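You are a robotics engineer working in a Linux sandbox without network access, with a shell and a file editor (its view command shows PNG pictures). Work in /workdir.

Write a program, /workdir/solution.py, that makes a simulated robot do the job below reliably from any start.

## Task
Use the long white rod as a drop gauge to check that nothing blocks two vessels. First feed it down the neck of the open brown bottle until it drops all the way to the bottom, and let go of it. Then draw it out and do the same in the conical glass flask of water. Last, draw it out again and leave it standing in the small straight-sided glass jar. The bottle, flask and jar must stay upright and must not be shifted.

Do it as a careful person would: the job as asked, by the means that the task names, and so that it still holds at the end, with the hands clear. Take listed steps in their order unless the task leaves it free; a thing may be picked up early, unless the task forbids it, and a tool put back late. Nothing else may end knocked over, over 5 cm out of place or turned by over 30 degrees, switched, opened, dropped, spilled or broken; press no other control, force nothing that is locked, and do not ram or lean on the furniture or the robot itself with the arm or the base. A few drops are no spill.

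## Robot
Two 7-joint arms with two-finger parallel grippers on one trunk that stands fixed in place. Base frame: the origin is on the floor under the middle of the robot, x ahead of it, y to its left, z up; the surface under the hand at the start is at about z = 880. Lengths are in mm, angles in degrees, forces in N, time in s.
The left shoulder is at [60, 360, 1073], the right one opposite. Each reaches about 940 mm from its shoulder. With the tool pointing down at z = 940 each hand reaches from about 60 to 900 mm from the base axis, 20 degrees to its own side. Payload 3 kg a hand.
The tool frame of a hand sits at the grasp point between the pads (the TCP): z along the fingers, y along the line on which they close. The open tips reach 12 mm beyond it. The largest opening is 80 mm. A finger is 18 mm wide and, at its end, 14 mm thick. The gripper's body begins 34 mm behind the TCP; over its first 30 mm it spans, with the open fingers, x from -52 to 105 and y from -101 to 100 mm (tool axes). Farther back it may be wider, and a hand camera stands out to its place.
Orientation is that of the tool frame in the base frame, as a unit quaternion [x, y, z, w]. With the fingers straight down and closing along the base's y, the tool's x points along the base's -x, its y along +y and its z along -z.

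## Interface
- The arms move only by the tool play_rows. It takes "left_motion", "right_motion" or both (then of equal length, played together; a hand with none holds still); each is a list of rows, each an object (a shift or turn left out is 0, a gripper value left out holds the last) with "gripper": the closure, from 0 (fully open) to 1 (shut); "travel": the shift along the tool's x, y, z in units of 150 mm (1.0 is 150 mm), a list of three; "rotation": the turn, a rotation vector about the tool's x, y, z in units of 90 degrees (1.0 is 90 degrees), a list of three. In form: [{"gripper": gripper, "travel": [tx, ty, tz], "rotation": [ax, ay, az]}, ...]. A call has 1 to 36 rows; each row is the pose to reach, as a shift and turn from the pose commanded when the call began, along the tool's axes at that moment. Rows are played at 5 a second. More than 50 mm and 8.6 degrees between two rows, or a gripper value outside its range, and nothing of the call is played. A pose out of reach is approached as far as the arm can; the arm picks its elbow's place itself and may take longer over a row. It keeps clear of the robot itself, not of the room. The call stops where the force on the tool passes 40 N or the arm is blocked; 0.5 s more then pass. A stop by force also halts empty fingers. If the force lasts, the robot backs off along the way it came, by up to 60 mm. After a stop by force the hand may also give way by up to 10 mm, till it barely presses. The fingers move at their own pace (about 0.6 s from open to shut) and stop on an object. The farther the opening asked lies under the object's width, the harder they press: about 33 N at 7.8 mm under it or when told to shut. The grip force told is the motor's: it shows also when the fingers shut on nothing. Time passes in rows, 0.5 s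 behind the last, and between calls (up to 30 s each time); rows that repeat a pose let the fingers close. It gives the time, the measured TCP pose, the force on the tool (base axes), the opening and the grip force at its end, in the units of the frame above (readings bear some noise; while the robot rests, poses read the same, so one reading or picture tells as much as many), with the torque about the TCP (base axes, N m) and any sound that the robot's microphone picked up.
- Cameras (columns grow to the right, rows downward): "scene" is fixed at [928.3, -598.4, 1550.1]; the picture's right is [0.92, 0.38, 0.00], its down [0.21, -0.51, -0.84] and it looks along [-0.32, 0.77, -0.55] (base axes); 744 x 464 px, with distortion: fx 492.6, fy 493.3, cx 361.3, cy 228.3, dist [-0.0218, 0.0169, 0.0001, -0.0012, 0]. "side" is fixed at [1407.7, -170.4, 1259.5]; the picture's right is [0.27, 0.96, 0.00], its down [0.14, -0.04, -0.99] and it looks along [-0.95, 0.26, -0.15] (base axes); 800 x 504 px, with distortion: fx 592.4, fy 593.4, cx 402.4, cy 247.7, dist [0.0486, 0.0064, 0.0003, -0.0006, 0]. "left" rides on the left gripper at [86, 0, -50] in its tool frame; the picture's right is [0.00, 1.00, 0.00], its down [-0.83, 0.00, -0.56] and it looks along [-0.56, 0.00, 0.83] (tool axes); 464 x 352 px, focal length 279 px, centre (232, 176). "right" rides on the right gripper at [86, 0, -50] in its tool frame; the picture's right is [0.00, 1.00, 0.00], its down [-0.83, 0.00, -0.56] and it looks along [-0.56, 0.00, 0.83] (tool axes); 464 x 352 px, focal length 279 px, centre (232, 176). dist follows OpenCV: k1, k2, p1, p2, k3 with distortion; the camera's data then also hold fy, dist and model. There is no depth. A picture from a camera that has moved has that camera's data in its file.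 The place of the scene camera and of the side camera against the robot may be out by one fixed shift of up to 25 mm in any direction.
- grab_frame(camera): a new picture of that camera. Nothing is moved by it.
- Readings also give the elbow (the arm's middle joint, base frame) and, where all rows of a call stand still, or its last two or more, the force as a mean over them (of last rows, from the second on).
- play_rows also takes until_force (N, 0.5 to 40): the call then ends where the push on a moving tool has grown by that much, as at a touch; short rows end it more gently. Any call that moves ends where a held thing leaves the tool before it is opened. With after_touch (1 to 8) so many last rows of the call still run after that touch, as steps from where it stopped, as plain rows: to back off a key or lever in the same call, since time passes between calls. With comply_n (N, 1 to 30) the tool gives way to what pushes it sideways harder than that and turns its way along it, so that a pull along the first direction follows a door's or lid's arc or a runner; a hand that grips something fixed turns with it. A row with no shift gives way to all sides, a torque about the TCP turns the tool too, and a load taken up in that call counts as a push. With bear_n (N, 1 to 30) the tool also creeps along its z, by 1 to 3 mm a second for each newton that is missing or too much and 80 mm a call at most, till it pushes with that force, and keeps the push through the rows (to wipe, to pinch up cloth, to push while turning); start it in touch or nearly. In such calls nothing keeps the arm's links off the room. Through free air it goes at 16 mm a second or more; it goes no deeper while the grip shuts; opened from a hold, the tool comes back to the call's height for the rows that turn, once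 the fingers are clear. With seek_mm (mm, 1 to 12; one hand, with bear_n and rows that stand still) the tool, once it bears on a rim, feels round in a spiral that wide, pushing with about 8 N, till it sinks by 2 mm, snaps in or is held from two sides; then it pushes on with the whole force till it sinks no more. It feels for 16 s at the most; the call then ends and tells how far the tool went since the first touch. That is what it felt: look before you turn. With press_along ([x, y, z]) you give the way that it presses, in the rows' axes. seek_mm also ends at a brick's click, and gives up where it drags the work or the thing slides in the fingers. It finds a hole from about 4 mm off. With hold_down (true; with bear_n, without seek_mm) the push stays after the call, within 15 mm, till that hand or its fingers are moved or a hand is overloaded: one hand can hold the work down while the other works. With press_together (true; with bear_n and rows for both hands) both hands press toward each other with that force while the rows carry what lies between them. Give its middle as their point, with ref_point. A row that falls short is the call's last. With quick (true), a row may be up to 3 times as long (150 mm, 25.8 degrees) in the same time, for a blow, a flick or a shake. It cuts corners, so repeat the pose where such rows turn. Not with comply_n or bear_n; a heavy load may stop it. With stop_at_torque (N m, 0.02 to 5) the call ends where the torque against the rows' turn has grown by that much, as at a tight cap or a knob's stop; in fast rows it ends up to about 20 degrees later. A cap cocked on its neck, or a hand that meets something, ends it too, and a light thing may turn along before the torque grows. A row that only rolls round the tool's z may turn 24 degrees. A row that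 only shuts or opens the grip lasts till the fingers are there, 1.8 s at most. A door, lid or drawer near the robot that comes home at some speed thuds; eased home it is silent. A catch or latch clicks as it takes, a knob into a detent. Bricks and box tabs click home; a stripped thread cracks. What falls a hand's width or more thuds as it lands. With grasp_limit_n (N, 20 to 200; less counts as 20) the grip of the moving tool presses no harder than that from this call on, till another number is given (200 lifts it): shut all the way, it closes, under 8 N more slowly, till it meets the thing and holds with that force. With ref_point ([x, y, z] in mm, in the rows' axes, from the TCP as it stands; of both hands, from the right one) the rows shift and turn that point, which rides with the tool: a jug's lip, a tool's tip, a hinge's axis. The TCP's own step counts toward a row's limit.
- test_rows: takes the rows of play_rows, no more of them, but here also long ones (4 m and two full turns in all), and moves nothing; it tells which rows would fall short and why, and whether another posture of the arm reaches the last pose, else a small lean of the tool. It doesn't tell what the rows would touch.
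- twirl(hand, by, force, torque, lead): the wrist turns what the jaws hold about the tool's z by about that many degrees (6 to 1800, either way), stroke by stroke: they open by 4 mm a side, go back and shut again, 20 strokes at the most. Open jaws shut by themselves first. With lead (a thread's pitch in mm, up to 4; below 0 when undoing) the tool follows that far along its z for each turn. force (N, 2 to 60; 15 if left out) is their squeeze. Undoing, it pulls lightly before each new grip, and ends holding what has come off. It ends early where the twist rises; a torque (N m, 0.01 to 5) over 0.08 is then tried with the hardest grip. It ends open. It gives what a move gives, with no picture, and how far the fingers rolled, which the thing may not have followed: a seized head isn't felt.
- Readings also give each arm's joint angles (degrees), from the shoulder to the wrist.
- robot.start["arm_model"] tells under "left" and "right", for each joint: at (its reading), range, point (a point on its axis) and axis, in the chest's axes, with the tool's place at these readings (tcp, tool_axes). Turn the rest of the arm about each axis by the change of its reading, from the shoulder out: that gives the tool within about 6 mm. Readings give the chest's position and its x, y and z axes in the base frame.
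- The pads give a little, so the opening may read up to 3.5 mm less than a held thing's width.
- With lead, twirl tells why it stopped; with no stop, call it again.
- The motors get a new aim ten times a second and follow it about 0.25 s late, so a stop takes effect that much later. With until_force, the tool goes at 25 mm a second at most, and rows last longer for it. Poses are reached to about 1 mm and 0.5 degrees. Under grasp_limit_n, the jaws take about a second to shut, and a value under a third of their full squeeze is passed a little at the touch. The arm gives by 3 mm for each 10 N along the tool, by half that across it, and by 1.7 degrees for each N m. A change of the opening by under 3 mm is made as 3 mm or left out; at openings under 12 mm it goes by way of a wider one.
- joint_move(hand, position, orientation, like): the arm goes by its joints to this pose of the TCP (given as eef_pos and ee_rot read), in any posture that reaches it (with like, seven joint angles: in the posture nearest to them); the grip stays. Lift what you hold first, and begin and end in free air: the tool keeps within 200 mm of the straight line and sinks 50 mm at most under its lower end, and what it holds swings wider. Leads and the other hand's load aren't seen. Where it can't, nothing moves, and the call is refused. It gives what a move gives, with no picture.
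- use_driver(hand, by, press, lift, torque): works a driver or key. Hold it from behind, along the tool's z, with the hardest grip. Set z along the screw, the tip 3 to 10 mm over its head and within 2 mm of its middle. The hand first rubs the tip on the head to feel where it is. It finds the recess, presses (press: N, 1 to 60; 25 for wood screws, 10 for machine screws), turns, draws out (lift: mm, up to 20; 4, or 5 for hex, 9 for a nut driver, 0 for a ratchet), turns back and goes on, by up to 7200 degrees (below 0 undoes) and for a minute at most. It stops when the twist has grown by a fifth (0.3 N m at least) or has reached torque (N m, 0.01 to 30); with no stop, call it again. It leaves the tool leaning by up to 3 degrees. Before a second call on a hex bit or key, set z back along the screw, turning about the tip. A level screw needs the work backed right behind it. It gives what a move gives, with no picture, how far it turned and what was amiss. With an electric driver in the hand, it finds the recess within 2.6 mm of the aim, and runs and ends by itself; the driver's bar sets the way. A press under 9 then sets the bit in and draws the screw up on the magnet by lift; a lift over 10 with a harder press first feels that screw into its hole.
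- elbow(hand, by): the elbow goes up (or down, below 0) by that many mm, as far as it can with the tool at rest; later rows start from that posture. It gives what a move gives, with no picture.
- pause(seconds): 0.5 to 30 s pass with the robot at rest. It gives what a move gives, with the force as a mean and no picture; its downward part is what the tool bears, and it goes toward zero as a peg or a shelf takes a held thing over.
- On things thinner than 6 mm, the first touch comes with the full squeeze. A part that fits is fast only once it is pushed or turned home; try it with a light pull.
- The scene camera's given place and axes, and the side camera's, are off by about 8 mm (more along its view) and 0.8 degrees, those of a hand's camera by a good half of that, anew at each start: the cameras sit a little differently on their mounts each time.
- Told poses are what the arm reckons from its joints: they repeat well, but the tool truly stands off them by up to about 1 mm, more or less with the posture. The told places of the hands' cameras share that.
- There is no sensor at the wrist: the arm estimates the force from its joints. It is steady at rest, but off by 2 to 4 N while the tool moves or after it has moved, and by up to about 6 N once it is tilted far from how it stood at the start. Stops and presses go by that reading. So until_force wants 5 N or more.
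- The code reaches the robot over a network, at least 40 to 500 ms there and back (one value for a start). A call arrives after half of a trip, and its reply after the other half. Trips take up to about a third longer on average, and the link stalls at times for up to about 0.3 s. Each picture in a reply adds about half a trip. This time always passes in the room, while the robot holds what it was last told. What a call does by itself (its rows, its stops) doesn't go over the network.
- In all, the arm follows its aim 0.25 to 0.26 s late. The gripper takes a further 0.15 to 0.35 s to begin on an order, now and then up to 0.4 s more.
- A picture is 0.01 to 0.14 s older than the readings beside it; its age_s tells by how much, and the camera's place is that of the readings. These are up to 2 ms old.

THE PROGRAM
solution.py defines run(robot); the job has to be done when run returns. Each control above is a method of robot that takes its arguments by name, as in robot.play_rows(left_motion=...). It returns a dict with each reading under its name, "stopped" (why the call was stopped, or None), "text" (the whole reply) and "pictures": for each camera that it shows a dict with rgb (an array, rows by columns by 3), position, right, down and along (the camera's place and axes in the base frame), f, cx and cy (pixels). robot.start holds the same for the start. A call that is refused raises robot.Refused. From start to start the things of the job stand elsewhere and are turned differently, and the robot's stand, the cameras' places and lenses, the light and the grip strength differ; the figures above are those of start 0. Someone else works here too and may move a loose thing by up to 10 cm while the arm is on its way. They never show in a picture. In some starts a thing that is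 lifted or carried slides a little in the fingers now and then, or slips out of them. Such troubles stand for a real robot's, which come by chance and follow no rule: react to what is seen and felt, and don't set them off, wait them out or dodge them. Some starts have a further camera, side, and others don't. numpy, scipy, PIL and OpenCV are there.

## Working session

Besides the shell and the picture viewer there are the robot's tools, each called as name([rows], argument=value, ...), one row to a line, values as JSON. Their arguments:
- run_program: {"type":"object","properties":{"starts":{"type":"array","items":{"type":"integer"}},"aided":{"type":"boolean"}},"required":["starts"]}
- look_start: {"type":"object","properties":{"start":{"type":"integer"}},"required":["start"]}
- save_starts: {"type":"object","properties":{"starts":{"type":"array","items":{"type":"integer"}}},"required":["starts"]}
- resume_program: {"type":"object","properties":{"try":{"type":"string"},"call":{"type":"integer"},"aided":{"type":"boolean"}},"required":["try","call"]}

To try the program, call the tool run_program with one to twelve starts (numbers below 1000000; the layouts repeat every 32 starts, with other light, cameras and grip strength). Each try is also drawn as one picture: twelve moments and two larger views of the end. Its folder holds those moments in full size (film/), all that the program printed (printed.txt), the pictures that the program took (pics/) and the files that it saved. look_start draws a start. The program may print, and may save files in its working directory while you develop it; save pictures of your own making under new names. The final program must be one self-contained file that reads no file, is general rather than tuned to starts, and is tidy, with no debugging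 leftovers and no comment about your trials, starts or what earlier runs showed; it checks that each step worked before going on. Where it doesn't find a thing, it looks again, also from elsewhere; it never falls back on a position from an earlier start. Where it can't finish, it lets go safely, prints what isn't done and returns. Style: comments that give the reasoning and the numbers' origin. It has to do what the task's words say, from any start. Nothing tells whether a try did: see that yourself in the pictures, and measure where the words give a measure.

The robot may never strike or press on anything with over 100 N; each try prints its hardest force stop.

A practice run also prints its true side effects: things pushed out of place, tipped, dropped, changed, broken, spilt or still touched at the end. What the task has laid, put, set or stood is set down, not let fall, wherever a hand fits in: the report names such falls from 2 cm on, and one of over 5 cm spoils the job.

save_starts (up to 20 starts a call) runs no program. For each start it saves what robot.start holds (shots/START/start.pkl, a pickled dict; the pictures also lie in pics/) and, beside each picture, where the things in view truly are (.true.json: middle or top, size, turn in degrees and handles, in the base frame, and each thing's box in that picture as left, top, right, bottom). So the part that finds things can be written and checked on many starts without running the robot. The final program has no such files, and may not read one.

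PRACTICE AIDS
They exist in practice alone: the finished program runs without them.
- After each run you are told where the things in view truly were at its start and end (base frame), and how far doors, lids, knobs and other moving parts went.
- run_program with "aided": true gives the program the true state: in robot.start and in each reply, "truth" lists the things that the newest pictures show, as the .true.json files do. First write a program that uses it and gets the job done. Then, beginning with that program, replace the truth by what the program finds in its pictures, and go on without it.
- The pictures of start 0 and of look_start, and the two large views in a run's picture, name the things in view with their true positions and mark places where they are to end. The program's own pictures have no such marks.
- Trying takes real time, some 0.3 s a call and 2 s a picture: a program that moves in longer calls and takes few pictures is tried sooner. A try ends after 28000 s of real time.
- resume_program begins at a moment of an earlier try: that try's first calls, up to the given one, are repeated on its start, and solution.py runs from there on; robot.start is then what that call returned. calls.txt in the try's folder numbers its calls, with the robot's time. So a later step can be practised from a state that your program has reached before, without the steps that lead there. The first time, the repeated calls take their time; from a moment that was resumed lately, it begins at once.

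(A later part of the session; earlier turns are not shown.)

```bash
cd /workdir/dev && ls && cat build.sh && wc -l p*.py && cat p1_base.py
```

```text
__pycache__
a.py
build.sh
dev_tail.py
fake.py
final.py
lib.py
mkset.py
old
p1_base.py
p2_sight.py
p3_motion.py
p4_look.py
p4_stub.py
p5_job.py
rec.py
sets
stats.py
tr.sh
#!/bin/bash
cd /workdir/dev
cat p1_base.py p2_sight.py p3_motion.py p4_look.py p5_job.py > final.py
if [ "$1" = final ]; then cp final.py ../solution.py; else cat final.py dev_tail.py > ../solution.py; fi
  251 p1_base.py
  390 p2_sight.py
  245 p3_motion.py
  200 p4_look.py
  109 p4_stub.py
  366 p5_job.py
 1561 total
"""Gauge a bottle and a flask with a rod, then leave the rod standing in a jar.

The vessels are light and the arms feel nothing under some 5 N, so the rod has to pass the
necks untouched: all aiming is done by sight, and force only tells of the bottom.

 1. Both hand cameras survey the bench and are calibrated on the way.
 2. One hand pinches the rod off the bench and passes it to the other, which takes it by its
    end and at a slant. A hand pointing straight down cannot reach far at that height; a
    slanted one can, and its body still stays above the other vessels.
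 3. Over each vessel the free hand's camera checks where the rod's tip and the mouth really
    are. The rod is fed down until it is felt to stand, let go, and looked at.

Lengths are in mm and angles in degrees, in the base frame unless a comment says otherwise.
"""
import itertools

import cv2
import numpy as np
from scipy.optimize import least_squares
from scipy.spatial.transform import Rotation

X, Y, Z = np.eye(3)

# The bench's height, from the robot's description, and that of the tallest vessel on it.
BENCH = 880.0
TALLEST = 145.0
# The rod's size, as listed for the thing.
ROD_LENGTH = 200.0
ROD_RADIUS = 4.0
# Standing in the flask the rod sticks out by 58 mm. A grip 28 mm under its top leaves the
# finger tips 15 mm over the rim, and as much rod behind the pads in case it slides.
GRIP_BELOW_TOP = 28.0
# The rod can slide, unfelt, until its top is at the pads' edge, 10 mm past the TCP.
SLIDE = GRIP_BELOW_TOP + 10.0
# Height of the tip over a rim before it goes in and after it is out: clear even if it has slid.
HOVER = SLIDE + 10.0
# Angles between rod and fingers to choose from: small ones keep the wrist high, large ones
# reach far.
SLANTS = (30.0, 40.0, 50.0, 60.0)
# From the robot's description: the widest opening, and how far the tips pass the TCP.
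WIDE_OPEN = 80.0
FINGER_TIP = 12.0
# Opening round the rod: 14 mm of room a side.
AJAR = 36.0
# How far a hand stands back from the rod before it takes it and after it has let go.
BACK_OFF = 50.0
# The arm's force estimate wanders by up to 6 N, so a touch has to be more than that.
TOUCH = 7.0


class Trouble(Exception):
    """A step did not work out; the job looks at the rod again and goes on from there."""


# ------------------------------------------------------------------------------ geometry

def norm(v):
    return np.linalg.norm(v, axis=-1)


def unit(v):
    return v / np.maximum(norm(v), 1e-9)[..., None]


def dot(a, b):
    return (a * b).sum(-1)


def turned(rot, v):
    return (rot @ v[..., None])[..., 0]


def heading(azimuth, elevation=0.0):
    a, e = np.broadcast_arrays(np.radians(azimuth), np.radians(elevation))
    return np.stack([np.cos(a) * np.cos(e), np.sin(a) * np.cos(e), np.sin(e)], -1)


def azimuth_of(v):
    return np.degrees(np.arctan2(v[..., 1], v[..., 0]))


def frame(z, y):
    """Axes, as columns, with z along `z` and y as near to `y` as it can be."""
    x = unit(np.cross(y, z))
    z = np.broadcast_to(unit(z), x.shape)
    return np.stack([x, np.cross(z, x), z], -1)


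def grid(*values):
    """All combinations of the given values, one flat array for each."""
    return [a.ravel() for a in np.meshgrid(*values, indexing="ij")]


def disc(radius, pitch):
    """Level offsets on a square grid within a circle."""
    x, y = grid(*[np.arange(-(radius // pitch), radius // pitch + 1) * pitch] * 2)
    return np.stack([x, y, 0 * x], 1)[np.hypot(x, y) <= radius]


def axis_of(rod):
    return unit(rod[..., 1, :] - rod[..., 0, :])


def along(rod, distance):
    """Points of a rod, given as its (top, tip) ends, at distances from its top."""
    return rod[..., :1, :] + axis_of(rod)[..., None, :] * np.asarray(distance, float)[:, None]


def slanted_grip(slant):
    """The rod's ends in the tool frame when it is held by its top, tip to the camera's side."""
    axis = np.array([np.sin(np.radians(slant)), 0.0, np.cos(np.radians(slant))])
    return np.outer([-GRIP_BELOW_TOP, ROD_LENGTH - GRIP_BELOW_TOP], axis)


def hold_pose(held, tip, axis, jaw):
    """Tool pose that puts a held rod's tip at `tip` and the rod along `axis`, with the jaws
    closing along `jaw`."""
    rot = frame(axis, jaw) @ frame(axis_of(held), Y).T
    return tip - rot @ held[1], rot


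# ---------------------------------------------------------------------------- the arms

class Arm:
    """Kinematics and bulk of one arm, with its latest readings. Works on batches of postures."""

    def __init__(self, name, start):
        self.name = name
        model = start["arm_model"][name]
        chest, axes = np.array(start["chest position"]), np.array(start["chest axes"]).T
        self.zero = np.array(model["at"])
        self.low, self.high = np.array(model["range"]).T
        self.points = np.array(model["point"]) @ axes.T + chest
        self.axes = unit(np.array(model["axis"]) @ axes.T)
        self.cross = np.cross(np.eye(3), self.axes[:, None])
        self.tcp = axes @ model["tcp"] + chest
        self.tool_axes = Rotation.from_matrix(axes @ np.array(model["tool_axes"]).T).as_matrix()
        self.shoulder = self.points[0]
        self.outward = np.sign(self.shoulder[1])
        self._build_balls()
        self.read(start)
        camera = start["pictures"][name]
        self.camera_at = (camera["position"] - self.pos) @ self.rot
        self.camera_axes = self.rot.T @ np.stack([camera[k] for k in ("right", "down", "along")], 1)
        self.camera_error = np.zeros(6)  # true shift and turn from the told place, in its own axes

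    def read(self, reply):
        self.q = np.array(reply[self.name + "_joint angles"])
        self.pos = np.array(reply[self.name + "_eef_pos"])
        self.rot = Rotation.from_quat(reply[self.name + "_ee_rot"]).as_matrix()
        self.opening = reply[self.name + "_opening"]

    def _build_balls(self):
        """Cover the arm with balls: the hand after the robot's description, the links after
        their look in the cameras, taken as wide on both sides as on the wider one."""
        shoulder, _, upper, elbow, wrist = self.points[:5]
        fore = self.axes[4] * np.sign(self.axes[4] @ (wrist - elbow))
        balls = [(1, shoulder + f * (upper - shoulder), 70) for f in (0.35, 0.7, 1.0)]
        balls += [(2, elbow + s * self.axes[3], 65) for s in (-55, 55)]
        balls += [(4, wrist - d * fore, 62) for d in (380, 300, 225)]
        balls += [(4, wrist - d * fore + s * self.axes[5], r)
                  for d, r in ((150, 50), (75, 52), (0, 62)) for s in (-58, 58)]
        self.links_end = len(balls)
        hand = [(0, 0, z, 50) for z in (-250, -207, -165, -125)]
        hand += [(10, y, -120, 34) for y in (-68, 68)]
        hand += [(0, y, z, 27) for y in range(-78, 79, 26) for z in (-58, -85)]
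        hand += [(-36, 0, -58, 27), (55, 0, -82, 18), (92, 0, -60, 26)]
        balls += [(6, self.tcp + self.tool_axes @ b[:3], b[3]) for b in hand]
        self.ball_link, self.ball_at, self.ball_radius = (np.array(c) for c in zip(*balls))

    def links(self, q):
        """Turn and shift of every link from the model's posture."""
        angle = np.radians(q - self.zero)[..., None, None]
        step = np.eye(3) + np.sin(angle) * self.cross + (1 - np.cos(angle)) * (self.cross @ self.cross)
        rots, shifts = [step[:, 0]], [self.points[0] - step[:, 0] @ self.points[0]]
        for i in range(1, 7):
            shifts.append(shifts[-1] + turned(rots[-1], self.points[i] - step[:, i] @ self.points[i]))
            rots.append(rots[-1] @ step[:, i])
        return np.stack(rots, 1), np.stack(shifts, 1)

    def tool(self, q):
        rots, shifts = self.links(q)
        return rots[:, 6] @ self.tcp + shifts[:, 6], rots[:, 6] @ self.tool_axes

    def balls(self, q, opening, held=None):
        """Centres and radii for arm and hand, then four for the fingers, then the held rod's."""
        rots, shifts = self.links(q)
        body = turned(rots[:, self.ball_link], self.ball_at) + shifts[:, self.ball_link]
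        extra = [(0, s * (opening / 2 + y), z, r) for s in (-1, 1) for y, z, r in ((7, 1, 11), (13, -20, 13))]
        if held is not None:
            extra += [(*p, 7) for p in along(held, np.linspace(3, ROD_LENGTH - 3, 14))]
        extra = np.array(extra)
        extra_at = self.tcp + extra[:, :3] @ self.tool_axes.T
        rest = turned(rots[:, 6:], extra_at) + shifts[:, 6:]
        return np.concatenate([body, rest], 1), np.concatenate([self.ball_radius, extra[:, 3]])

    def solve(self, pos, rot, q, rounds):
        """Damped least squares from the postures q. A radian weighs as much as 300 mm."""
        q = np.array(q, float)
        miss = np.full(len(q), np.inf)
        live = np.arange(len(q))
        for _ in range(rounds):
            rots, shifts = self.links(q[live])
            tcp = rots[:, 6] @ self.tcp + shifts[:, 6]
            twist = rot[live] @ (rots[:, 6] @ self.tool_axes).transpose(0, 2, 1)
            error = np.hstack([pos[live] - tcp, 300 * Rotation.from_matrix(twist).as_rotvec()])
            miss[live] = norm(error)
            axes, points = turned(rots, self.axes), turned(rots, self.points) + shifts
            jac_t = np.concatenate([np.cross(axes, tcp[:, None] - points), 300 * axes], 2)
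            gram = jac_t.transpose(0, 2, 1) @ jac_t + (20 + miss[live])[:, None, None] * np.eye(6)
            step = np.degrees(jac_t @ np.linalg.solve(gram, error[..., None]))[..., 0]
            step /= np.maximum(1, np.abs(step).max(1, keepdims=True) / 20)
            q[live] = np.clip(q[live] + step, self.low + 4, self.high - 4)
            live = live[miss[live] > 0.1]
            if not len(live):
                break
        return q, miss < 0.5

    def follow(self, pos, rot, first=None):
        """Postures along each of N paths of K tool poses, and what each path costs (inf if it
        is out of reach). Without `first` the start posture is free: the best of several."""
        count = len(pos)
        if first is None:
            # Elbow up, arm turned toward the wrist's place, wrist in each of its usual ways.
            wrists = ((0, 60, 0), (-70, 50, 60), (70, 50, -60), (0, 60, -150))
            first = np.tile([(0, -10, 0, 100, *w) for w in wrists], (count, 1)).astype(float)
            pos, rot = np.repeat(pos, len(wrists), 0), np.repeat(rot, len(wrists), 0)
            wrist = pos[:, 0] - 207 * rot[:, 0, :, 2]
            first[:, 0] = azimuth_of(wrist - self.shoulder) * self.axes[0, 2]
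        q, cost = np.zeros(pos.shape[:2] + (7,)), np.zeros(len(pos))
        live, last = np.arange(len(pos)), np.broadcast_to(first, (len(pos), 7))
        for k in range(pos.shape[1]):
            last, reached = self.solve(pos[live, k], rot[live, k], last, 25 if k else 40)
            q[live, k] = last
            cost[live] = np.maximum(cost[live], np.where(reached, self.strain(last), np.inf))
            keep = np.isfinite(cost[live])
            live, last = live[keep], last[keep]
            if not len(live):
                break
        best = cost.reshape(count, -1).argmin(1) + np.arange(count) * (len(pos) // count)
        return q[best], cost[best]

    def strain(self, q):
        """0 for an easy posture, above 1 near a joint's end. The arm is at full stretch with
        the elbow at 27 degrees. The wrist spins when it is straight, at 0, and folds the camera
        onto the forearm past 140."""
        spare = np.minimum(q - self.low, self.high - q)
        cost = (np.maximum(0, 1 - spare / 20) ** 2).sum(1) * 4
        cost += 3 * np.maximum(0, (62 - q[:, 3]) / 25) ** 2 + 2 * np.maximum(0, 1 - q[:, 5] / 20) ** 2
        cost += (q[:, 2] / 90) ** 2 + 0.5 * (q[:, 4] / 120) ** 2 + 0.3 * (q[:, 6] / 150) ** 2
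        return np.where((q[:, 3] < 35) | (q[:, 5] > 140), np.inf, cost)
```

```bash
cd /workdir/dev && cat p2_sight.py
```

```text
# ------------------------------------------------------------------------------ pictures

class Shot:
    """One picture of a hand camera, and the geometry that goes with it."""

    def __init__(self, arm, picture, other):
        self.arm, self.pos, self.rot, self.opening = arm, arm.pos, arm.rot, arm.opening
        self.told_eye = np.array(picture["position"])
        self.told_axes = np.stack([picture[k] for k in ("right", "down", "along")], 1)
        # Array indices count from a pixel's middle, the camera's data from its corner.
        self.focal, self.centre = picture["f"], np.array([picture["cx"], picture["cy"]]) - 0.5
        grey = picture["rgb"].mean(2).astype(np.float32)
        # A blurred edge lies half way between its sides in linear light (gamma 2.2).
        self.light = cv2.GaussianBlur((grey / 255) ** 2.2, (0, 0), 0.7)
        self.grey = cv2.GaussianBlur(grey, (0, 0), 0.7)
        self.fields = {}
        # Depth beyond which the other arm or the hand's own fingers hide the view.
        self.view_depth = np.full(grey.shape, 1e4, np.float32)
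        (centres,), radii = other.balls(other.q[None], other.opening)
        pixels, depths = self.project(centres)
        for i in np.argsort(-depths):
            if depths[i] > radii[i] + 10:
                size = self.focal * radii[i] * norm(centres[i] - self.eye) / depths[i] ** 2
                cv2.circle(self.view_depth, pixels[i].astype(int).tolist(), int(size), float(depths[i]), -1)
        for side in (-1, 1):
            corners = np.array([(x, side * (arm.opening / 2 + y), z) for x in (-12, 12)
                                for y, z in ((-4, 16), (16, 16), (-4, -14), (10, -36), (42, -36))])
            pixels = self.project(arm.pos + corners @ arm.rot.T)[0].astype(np.int32)
            cv2.fillConvexPoly(self.view_depth, cv2.convexHull(pixels), 0)

    @property
    def eye(self):
        return self.told_eye + self.told_axes @ self.arm.camera_error[:3]

    def project(self, points):
        """Pixels and depths of points."""
        axes = self.told_axes @ Rotation.from_rotvec(self.arm.camera_error[3:], degrees=True).as_matrix()
        local = (points - self.eye) @ axes
        return self.centre + self.focal * local[..., :2] / np.maximum(local[..., 2:], 1), local[..., 2]

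    @staticmethod
    def sample(image, pixels):
        """Values of an image at pixels of any batch shape; 0 outside it."""
        flat = pixels.reshape(-1, 2).astype(np.float32)
        # OpenCV wants its maps no longer than 32767 a side.
        rows = np.resize(flat, (len(flat) // 1024 + 1, 1024, 2))
        values = cv2.remap(image, rows, None, cv2.INTER_LINEAR)
        return values.reshape(-1, *image.shape[2:])[:len(flat)].reshape(pixels.shape[:-1] + image.shape[2:])

    def sees(self, pixels, depths):
        return (depths > 20) & (depths < self.sample(self.view_depth, pixels))

    def shows(self, points):
        return self.sees(*self.project(points))

    def trust(self, points):
        """Weight of this picture for points; beyond half a metre they get too few pixels."""
        return np.minimum(1, 500 / norm(points - self.eye)) ** 2

    def edge_field(self, blur):
        """Direction of the local edge as cosine and sine of its doubled angle, so that light
        and dark lines and steps all count alike. Its length goes from 0 in the picture's own
        grain to 1, which lets faint glass weigh as much as bold clutter."""
        if blur not in self.fields:
            gx, gy = (cv2.Scharr(self.grey, cv2.CV_32F, *d, scale=1 / 32) for d in ((1, 0), (0, 1)))
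            energy = gx ** 2 + gy ** 2
            grain = 4 * np.median(energy[self.grey < 250]) + 0.05
            field = np.dstack([gy ** 2 - gx ** 2, -2 * gx * gy]) / (energy + grain)[..., None]
            self.fields[blur] = cv2.GaussianBlur(field, (0, 0), blur)
        return self.fields[blur]

    def edges(self, points, tangents, pitch):
        """How well the picture has an edge at each point and along its tangent, from -1 to 1,
        and whether the point is in view. The blur bridges a search grid of that pitch."""
        pixels, depths = self.project(points)
        blur = np.clip(np.round(1.8 * pitch * self.focal / max(depths.mean(), 50)) / 2, 0.5, 3)
        x, y = np.moveaxis(unit(self.project(points + tangents)[0] - pixels), -1, 0)
        field = self.sample(self.edge_field(blur), pixels)
        seen = self.sees(pixels, depths)
        return seen * (field[..., 0] * (x * x - y * y) + field[..., 1] * 2 * x * y), seen

    def dark_outline(self, light, points, tangents, inside, reach):
        """Where the outline of a dark thing runs, within `reach` pixels of the expected points:
        its pixels, its outward normals, and which of them were found."""
        pixels = self.project(points)[0]
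        normals = unit(self.project(points + tangents)[0] - pixels)[:, ::-1] * (-1, 1)
        normals *= np.sign(dot(normals, pixels - self.project(inside)[0]))[:, None]
        steps = np.arange(-reach, reach + 0.01, 0.1)
        outer, inner = (self.sample(light, pixels[:, None] + (steps[:, None] + d) * normals[:, None])
                        for d in (0.7, -0.7))
        # Contrast picks the step out of the dark; the middle of its slope places it finely.
        strongest = steps[((outer - inner) / (outer + inner + 0.05)).argmax(1)]
        rise = (outer - inner) * (np.abs(steps - strongest[:, None]) < 2)
        weights = np.maximum(0, rise - 0.7 * rise.max(1, keepdims=True)) + 1e-9
        offsets = weights @ steps / weights.sum(1)
        found = (rise.max(1) > 0.02) & (np.abs(offsets) < reach - 0.3)
        return pixels + normals * offsets[:, None], normals, found


def summit(places, scores):
    """The best place, finer than the grid: the mean of those round it that score nearly as well."""
    best = scores.argmax()
    near = np.abs(places - places[best]).reshape(len(scores), -1).max(1) < 6
    weights = near * np.maximum(0, scores - scores[best] + 0.07 * abs(scores[best]) + 1e-9)
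    return np.tensordot(weights, places, 1) / weights.sum()


def leaders(places, scores, least, apart=70):
    """Indices of up to three best places that score at least so much and lie well apart."""
    for _ in range(3):
        best = scores.argmax()
        if scores[best] < least:
            return
        yield best
        scores = np.where(norm(places - places[best]) < apart, -1, scores)


# ------------------------------------------------------------------------------- vessels

class Vessel:
    """An upright vessel of revolution, and how it looks. Heights count from the bench."""

    def __init__(self, name, profile, rings, bore, neck, floor, clear=True):
        self.name = name
        self.profile = np.array(profile, float)  # (height, outer radius), bottom to top
        self.rings = rings  # circles that show as lines: height, radius, half the arc that shows
        self.height = self.profile[-1, 0]
        self.bore = bore    # inner radius of the mouth
        self.neck = neck    # height of the middle of the narrow part
        self.floor = floor  # height of the inner bottom
        self.clear = clear  # whether it can be seen through
        self.foot = None    # middle of the underside, as far as it is known
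        self.sure = False   # whether close looks have borne that out

    def at(self, height):
        return self.foot + np.multiply.outer(height, Z)

    def marks(self, spacing, rings):
        """Points of the outline, each as height, radius, slope, side and angle. Those with
        side -1 or 1 lie where the view grazes the wall, the others on rings."""
        marks = []
        for (z0, r0), (z1, r1) in zip(self.profile, self.profile[1:]):
            count = int((z1 - z0) / spacing)
            marks += [(z0 + f * (z1 - z0), r0 + f * (r1 - r0), (r1 - r0) / (z1 - z0), side, 0)
                      for f in (np.arange(count) + 0.5) / max(count, 1) for side in (-1, 1)]
        for z, radius, arc in rings:
            count = int(2 * np.radians(arc) * radius / spacing)
            marks += [(z, radius, 0, 0, np.radians(arc) * ((2 * i + 1) / count - 1)) for i in range(count)]
        return np.array(marks)

    @staticmethod
    def outline(marks, feet, eye):
        """Places and tangents of the marks as seen from `eye`, for vessels standing on `feet`."""
        z, radius, slope, side, angle = marks.T
        view = (eye - feet)[..., None, :]
        graze = np.clip((radius + slope * (view[..., 2] - z)) / np.maximum(norm(view[..., :2]), 1), -1, 1)
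        outward = heading(azimuth_of(view) + np.degrees(angle + side * np.arccos(graze)))
        points = feet[..., None, :] + radius[:, None] * outward + z[:, None] * Z
        return points, np.where(side[:, None] == 0, outward[..., [1, 0, 2]] * (-1, 1, 0), slope[:, None] * outward + Z)

    def silhouette(self, eye):
        """The marks whose lines of sight pass the vessel without entering it."""
        marks = self.marks(4, [(z, radius, 180) for z, radius in self.profile])
        points = self.outline(marks, self.foot, eye)[0]
        levels = np.arange(self.height + 1)
        rays = eye + ((self.foot[2] + levels - eye[2]) / (points[:, 2:] - eye[2]))[..., None] * (points - eye)[:, None]
        return marks[(np.interp(levels, *self.profile.T) - norm((rays - self.foot)[..., :2])).max(1) < 0.12]

    def likeness(self, shots, feet, pitch):
        """How well the pictures show this vessel on each of `feet`. Each wall and each ring is
        a part, and the worst part makes half of the score: clutter seldom has them all."""
        marks = self.marks(max(6, 2.8 * pitch), self.rings)
        keys = np.where(marks[:, 3] == 0, marks[:, 0] + 2, marks[:, 3])
        parts = keys[:, None] == np.unique(keys)
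        parts = parts / parts.sum(0)
        total, weight = np.zeros((2, len(feet), parts.shape[1]))
        for shot in shots:
            shown = np.flatnonzero(shot.shows(feet + self.height / 2 * Z))
            if len(shown):
                match, seen = shot.edges(*self.outline(marks, feet[shown], shot.eye), pitch)
                total[shown] += shot.trust(feet[shown])[:, None] * (match @ parts)
                weight[shown] += shot.trust(feet[shown])[:, None] * (seen @ parts)
        # The added weight holds down places that are barely in view.
        score = total / (weight + 0.15 * len(shots))
        return (score.mean(1) + score.min(1)) / 2

    def darkness(self, shots, feet):
        """How much darker it is 12 mm inside the walls than 12 mm outside. That finds the brown
        bottle even before the cameras are calibrated."""
        heights, sides = grid(np.linspace(20, self.height - 11, 4), (-1, 1))
        radii = np.interp(heights, *self.profile.T)
        total, weight = np.zeros((2, len(feet)))
        for shot in shots:
            shown = np.flatnonzero(shot.shows(feet + self.height / 2 * Z))
            across = unit(np.cross(Z, feet[shown] - shot.eye))[:, None] * sides[:, None]
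            inner, outer = (shot.project(feet[shown, None] + heights[:, None] * Z + (radii[:, None] + d) * across)
                            for d in (-12, 12))
            seen = shot.sees(*inner) & shot.sees(*outer)
            level = np.log(cv2.GaussianBlur(shot.grey, (0, 0), 1.3) + 10)
            total[shown] += (seen * np.tanh(shot.sample(level, outer[0]) - shot.sample(level, inner[0]))).mean(1)
            weight[shown] += seen.mean(1)
        return total / (weight + 1)


def make_vessels():
    """Overall sizes are the things' listed ones; the rest is measured on their outlines. The
    rings are the near side of the foot, the rim, and in the flask the water's surface."""
    return (Vessel("bottle", [(0, 32), (4, 35), (88, 35), (116, 18.6), (136, 18.6)],
                   [(1, 33, 75), (136, 18.3, 180)], bore=15.5, neck=126, floor=5, clear=False),
            Vessel("flask", [(0, 40), (4, 42), (108, 16.5), (145, 16.5)],
                   [(3, 41.5, 75), (93, 19, 180), (144, 18.3, 180)], bore=14.5, neck=126, floor=4),
            Vessel("jar", [(0, 32), (4, 33), (110, 33)],
                   [(4, 32.4, 80), (111, 32, 180)], bore=30, neck=110, floor=8))


def calibrate(arms, bottle, shots):
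    """Fit the cameras' mounting errors and the bottle's place to two dark things of known
    shape: the bottle, seen from many sides, and each hand's own finger pads."""
    # The errors' spreads are those that the robot's description gives for a hand camera.
    spread = np.array([3, 3, 6, 0.35, 0.35, 0.35] * 2 + [20, 20, 2])
    guess, unknowns = bottle.foot, np.zeros(len(spread))
    # Point, tangent and inner point on the end and the outer side of the open pads (tool frame).
    pads = np.array([((8.5, side * (WIDE_OPEN / 2 + y), z), tangent, (8.5, side * (WIDE_OPEN / 2 + 5), 2))
                     for side in (-1, 1) for f in np.linspace(0, 1, 6)
                     for y, z, tangent in ((2 + 5 * f, 10, Y), (9.6, 11 * f - 4, Z))])

    def adopt(values):
        for arm, error in zip(arms, values[:12].reshape(2, 6)):
            arm.camera_error = error
        bottle.foot = guess + values[12:]

    def misfit(values, sightings, reach):
        adopt(values)
        terms = [values / spread]
        for shot, points, on_bottle, pixels, normals in sightings:
            # Glare eats a third of a pixel into a dark outline.
            miss = dot(shot.project(points + on_bottle * bottle.foot)[0] - pixels, normals) - 0.35
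            # Far misses count less, and one outline as much as a tenth of a pixel's error.
            terms.append(np.arcsinh(4 * miss / reach) * reach / 4 * 10 / np.sqrt(len(miss)))
        return np.concatenate(terms)

    for reach in (10, 6, 3, 2):
        adopt(unknowns)
        sightings = []
        for shot in shots:
            if shot.shows(bottle.at(bottle.height / 2)):
                marks = bottle.silhouette(shot.eye)
                points, tangents = bottle.outline(marks, bottle.foot, shot.eye)
                pixels, normals, found = shot.dark_outline(shot.light, points, tangents, bottle.at(marks[:, 0]), reach)
                found &= shot.shows(points)
                if found.sum() > 15:
                    sightings.append((shot, points[found] - bottle.foot, 1, pixels[found], normals[found]))
        for arm in arms:
            own = [shot for shot in shots if shot.arm is arm and shot.opening > WIDE_OPEN - 1]
            if own:
                # In the median of the pictures the fingers stay and the room fades.
                shot, light = own[0], np.median([shot.light for shot in own], 0)
                points, tangents, inside = np.moveaxis(pads @ shot.rot.T, 1, 0)
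                points, inside = points + shot.pos, inside + shot.pos
                pixels, normals, found = shot.dark_outline(light, points, tangents, inside, 2.5 * reach)
                if found.any():
                    sightings.append((shot, points[found], 0, pixels[found], normals[found]))
        unknowns = least_squares(misfit, unknowns, x_scale=spread, max_nfev=15, args=(sightings, reach)).x
    adopt(unknowns)


# ------------------------------------------------------------------- the rod in pictures

def bar(shots, rods, distances, pitch):
    """How well the pictures show two parallel edges a rod's width apart at points along the
    rods, and how many of the pictures see each point. The weaker edge counts most."""
    points, axes = along(rods, distances), axis_of(rods)[..., None, :]
    total = count = 0
    for shot in shots:
        # Its edges show a little inside its outline, and blur pushes them 0.4 pixels apart again.
        radius = ROD_RADIUS - 0.5 + 0.4 * norm(points - shot.eye) / shot.focal
        across = radius[..., None] * unit(np.cross(axes, points - shot.eye))
        (a, sees_a), (b, sees_b) = (shot.edges(points + side * across, axes, pitch) for side in (-1, 1))
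        total = total + (sees_a & sees_b) * ((a + b) / 2 + np.minimum(a, b)) / 2
        count = count + (sees_a & sees_b)
    return total, count


def rod_score(shots, rods, span, pitch):
    """Mean of `bar` over a span of the rod; under half of it in view counts as half."""
    total, count = bar(shots, rods, np.arange(span[0] + 2, span[1], 4), pitch)
    return total.sum(-1) / np.maximum(count.sum(-1), count.shape[-1] / 2)


def sweep(shots, rod, direction, span, reach, pitch):
    """Move the two ends of a span of the rod along `direction`, each by up to its `reach`, to
    where the pictures show it best. A move of 10 mm has to gain 0.02."""
    first, last = grid(*[np.arange(-(r // pitch), r // pitch + 1) * pitch for r in reach])
    lines = along(rod, span) + np.stack([first, last], 1)[..., None] * direction
    rods = along(lines, (-span[0], ROD_LENGTH - span[0]))
    scores = rod_score(shots, rods, span, pitch) - 0.001 * (np.abs(first) + np.abs(last))
    return along(summit(rods, scores), (0, ROD_LENGTH))


def slide(shots, rod, reach):
    """Move the rod along itself to cover most of what looks like it, and least of the rest. Its
    real end gains 0.4 for each mm; its shadow gains less than the 0.1 that is asked."""
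    distances = np.arange(-reach, ROD_LENGTH + reach + 1)
    total, count = bar(shots, rod, distances, 0.7)
    if not count.any():
        return rod
    gain = total - 0.5 * np.median(total[count > 0] / count[count > 0]) * count
    shifts = np.arange(-reach, reach + 1)
    covered = np.convolve(gain, np.ones(int(ROD_LENGTH) + 1), "valid")
    return rod + shifts[(covered - 0.1 * np.abs(shifts)).argmax()] * axis_of(rod)


def lying_rods(shots, centre, half):
    """The likeliest places of the lying rod in a square of the bench. The pictures' edges are
    laid onto the bench, where only what lies on it agrees from all sides, and matched with a
    line of the rod's length that has nothing beside it or beyond its ends."""
    steps = np.arange(-half, half, 3.0)
    x, y = grid(steps, steps)
    places = centre + np.stack([x, y, 0 * x + ROD_RADIUS], 1)
    field, weight = np.zeros((len(places), 2)), np.zeros(len(places))
    for shot in shots:
        shown = np.flatnonzero(shot.shows(places))
        if len(shown):
            trust = shot.trust(places[shown])
            field[shown] += (trust * [shot.edges(places[shown], way, 3)[0] for way in (X, X + Y)]).T
            weight[shown] += trust
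    field = (field / (weight[:, None] + 0.1 * len(shots))).reshape(len(steps), len(steps), 2)
    u, v = np.meshgrid(*[np.arange(-132, 133, 3.0)] * 2, indexing="ij")
    scores, ways = np.full(len(places), -1.0), np.zeros((len(places), 3))
    for angle in np.arange(0, 180, 3):
        way = heading(angle)
        beyond, aside = np.abs(u * way[0] + v * way[1]) - ROD_LENGTH / 2, np.abs(v * way[0] - u * way[1])
        line = np.clip((ROD_RADIUS + 1.5 - aside) / 3, 0, 1)
        parts = line * (beyond < 0), line * (beyond > 6) * (beyond < 30), (beyond < 0) * (aside > 13) * (aside < 19)
        kernel = sum(share * part / part.sum() for share, part in zip((1, -0.8, -0.8), parts))
        match = np.maximum(0, field @ heading(2 * angle)[:2]).astype(np.float32)
        score = cv2.filter2D(match, -1, kernel.astype(np.float32)).ravel()
        ways[score > scores] = way
        scores = np.maximum(scores, score)
    return [places[i] + np.outer((-0.5, 0.5), ROD_LENGTH * ways[i]) for i in leaders(places, scores, 0.25)]


def fit_lying(shots, rod):
    """The lying rod near `rod`, and how clearly the worst of the pictures shows it. What runs
    on past its ends counts against it: that is how the bench's edge looks."""
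    whole = (0, ROD_LENGTH)
    for reach, pitch in ((12, 1.5), (3, 0.5)):
        rod = sweep(shots, rod, np.cross(Z, axis_of(rod)), whole, (reach, reach), pitch)
        rod = slide(shots, rod, 2 * reach)
    beyond = max(rod_score(shots, rod, span, 0.5) for span in ((-50, -10), (ROD_LENGTH + 10, ROD_LENGTH + 50)))
    return rod, min(rod_score([shot], rod, whole, 0.5) for shot in shots) - max(beyond, 0)


def fit_standing(shots, vessel, expected=None):
    """The rod standing in a vessel, and how clearly the worst of the pictures shows it. In each
    picture in turn, every way in which it can stand there is tried. The glass has edges like
    its own, so the part over the rim counts double, and a move of 10 mm has to gain 0.03."""
    clear_of_rim = ROD_LENGTH - vessel.height + vessel.floor - 4
    spans = (0, clear_of_rim), (0, ROD_LENGTH if vessel.clear else clear_of_rim)
    middles = vessel.at(np.array([vessel.floor, vessel.height]))
    start = middles if expected is None else along(expected, (ROD_LENGTH, clear_of_rim + 4))
    ends, scores = middles + (start - middles) * (1, 1, 0), {}
    steps = np.stack(grid(np.arange(-1, 1.01, 0.04) * vessel.profile[0, 1], np.arange(-vessel.bore, vessel.bore, 0.6)), 1)
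    for shot in 2 * shots:
        across = unit(np.cross(Z, vessel.foot - shot.eye))
        lines = ends + (steps - (ends - middles) @ across)[..., None] * across
        score = np.mean([rod_score([shot], along(lines, (ROD_LENGTH, 0)), span, 0.5) for span in spans], 0)
        ends = summit(lines, score - (expected is not None) * 0.003 * norm(lines - start).sum(1))
        scores[shot] = score[norm(lines - ends).sum(1) < 3].max()
    return along(ends, (ROD_LENGTH, 0)), min(scores.values())


def fit_held(side, own, held, span):
    """The held rod's ends in the tool frame, and how clearly its `span` shows from the side.
    The pads keep it in their plane, where it may have swung to any angle and moved across
    their 18 mm; the holding hand's own picture tells how far it is out of that plane."""
    below_top = -held[0] @ axis_of(held)
    swing, offset = grid(np.arange(-100, 100.1, 0.5), np.arange(-9, 9.1, 1.5))
    axes = Rotation.from_rotvec(np.outer(swing, Y), degrees=True).apply(unit(axis_of(held) * (1, 0, 1)))
    pivots = along(held, [below_top]) * (1, 0, 1) + offset[:, None] * np.cross(Y, axes)
    rods = own.pos + (pivots[:, None] + axes[:, None] * [[-below_top], [ROD_LENGTH - below_top]]) @ own.rot.T
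    # Small changes are likelier than large ones, and its weight swings it down, not up.
    rise = np.degrees(np.arcsin(axis_of(rods)[:, 2]) - np.arcsin(np.clip(axis_of(held) @ own.rot[2], -1, 1)))
    doubt = 0.002 * np.abs(swing) + 0.012 * np.abs(offset) + (rise > 15)
    rod = rods[(rod_score([side], rods, span, 1.5) - doubt).argmax()]
    rod = sweep([own], rod, own.rot[:, 1], (below_top, span[1]), (1.5, 6), 0.5)
    rod = sweep([side], rod, np.cross(own.rot[:, 1], axis_of(rod)), span, (1.5, 2), 0.5)
    return (rod - own.pos) @ own.rot, rod_score([side], rod, span, 0.5)
```

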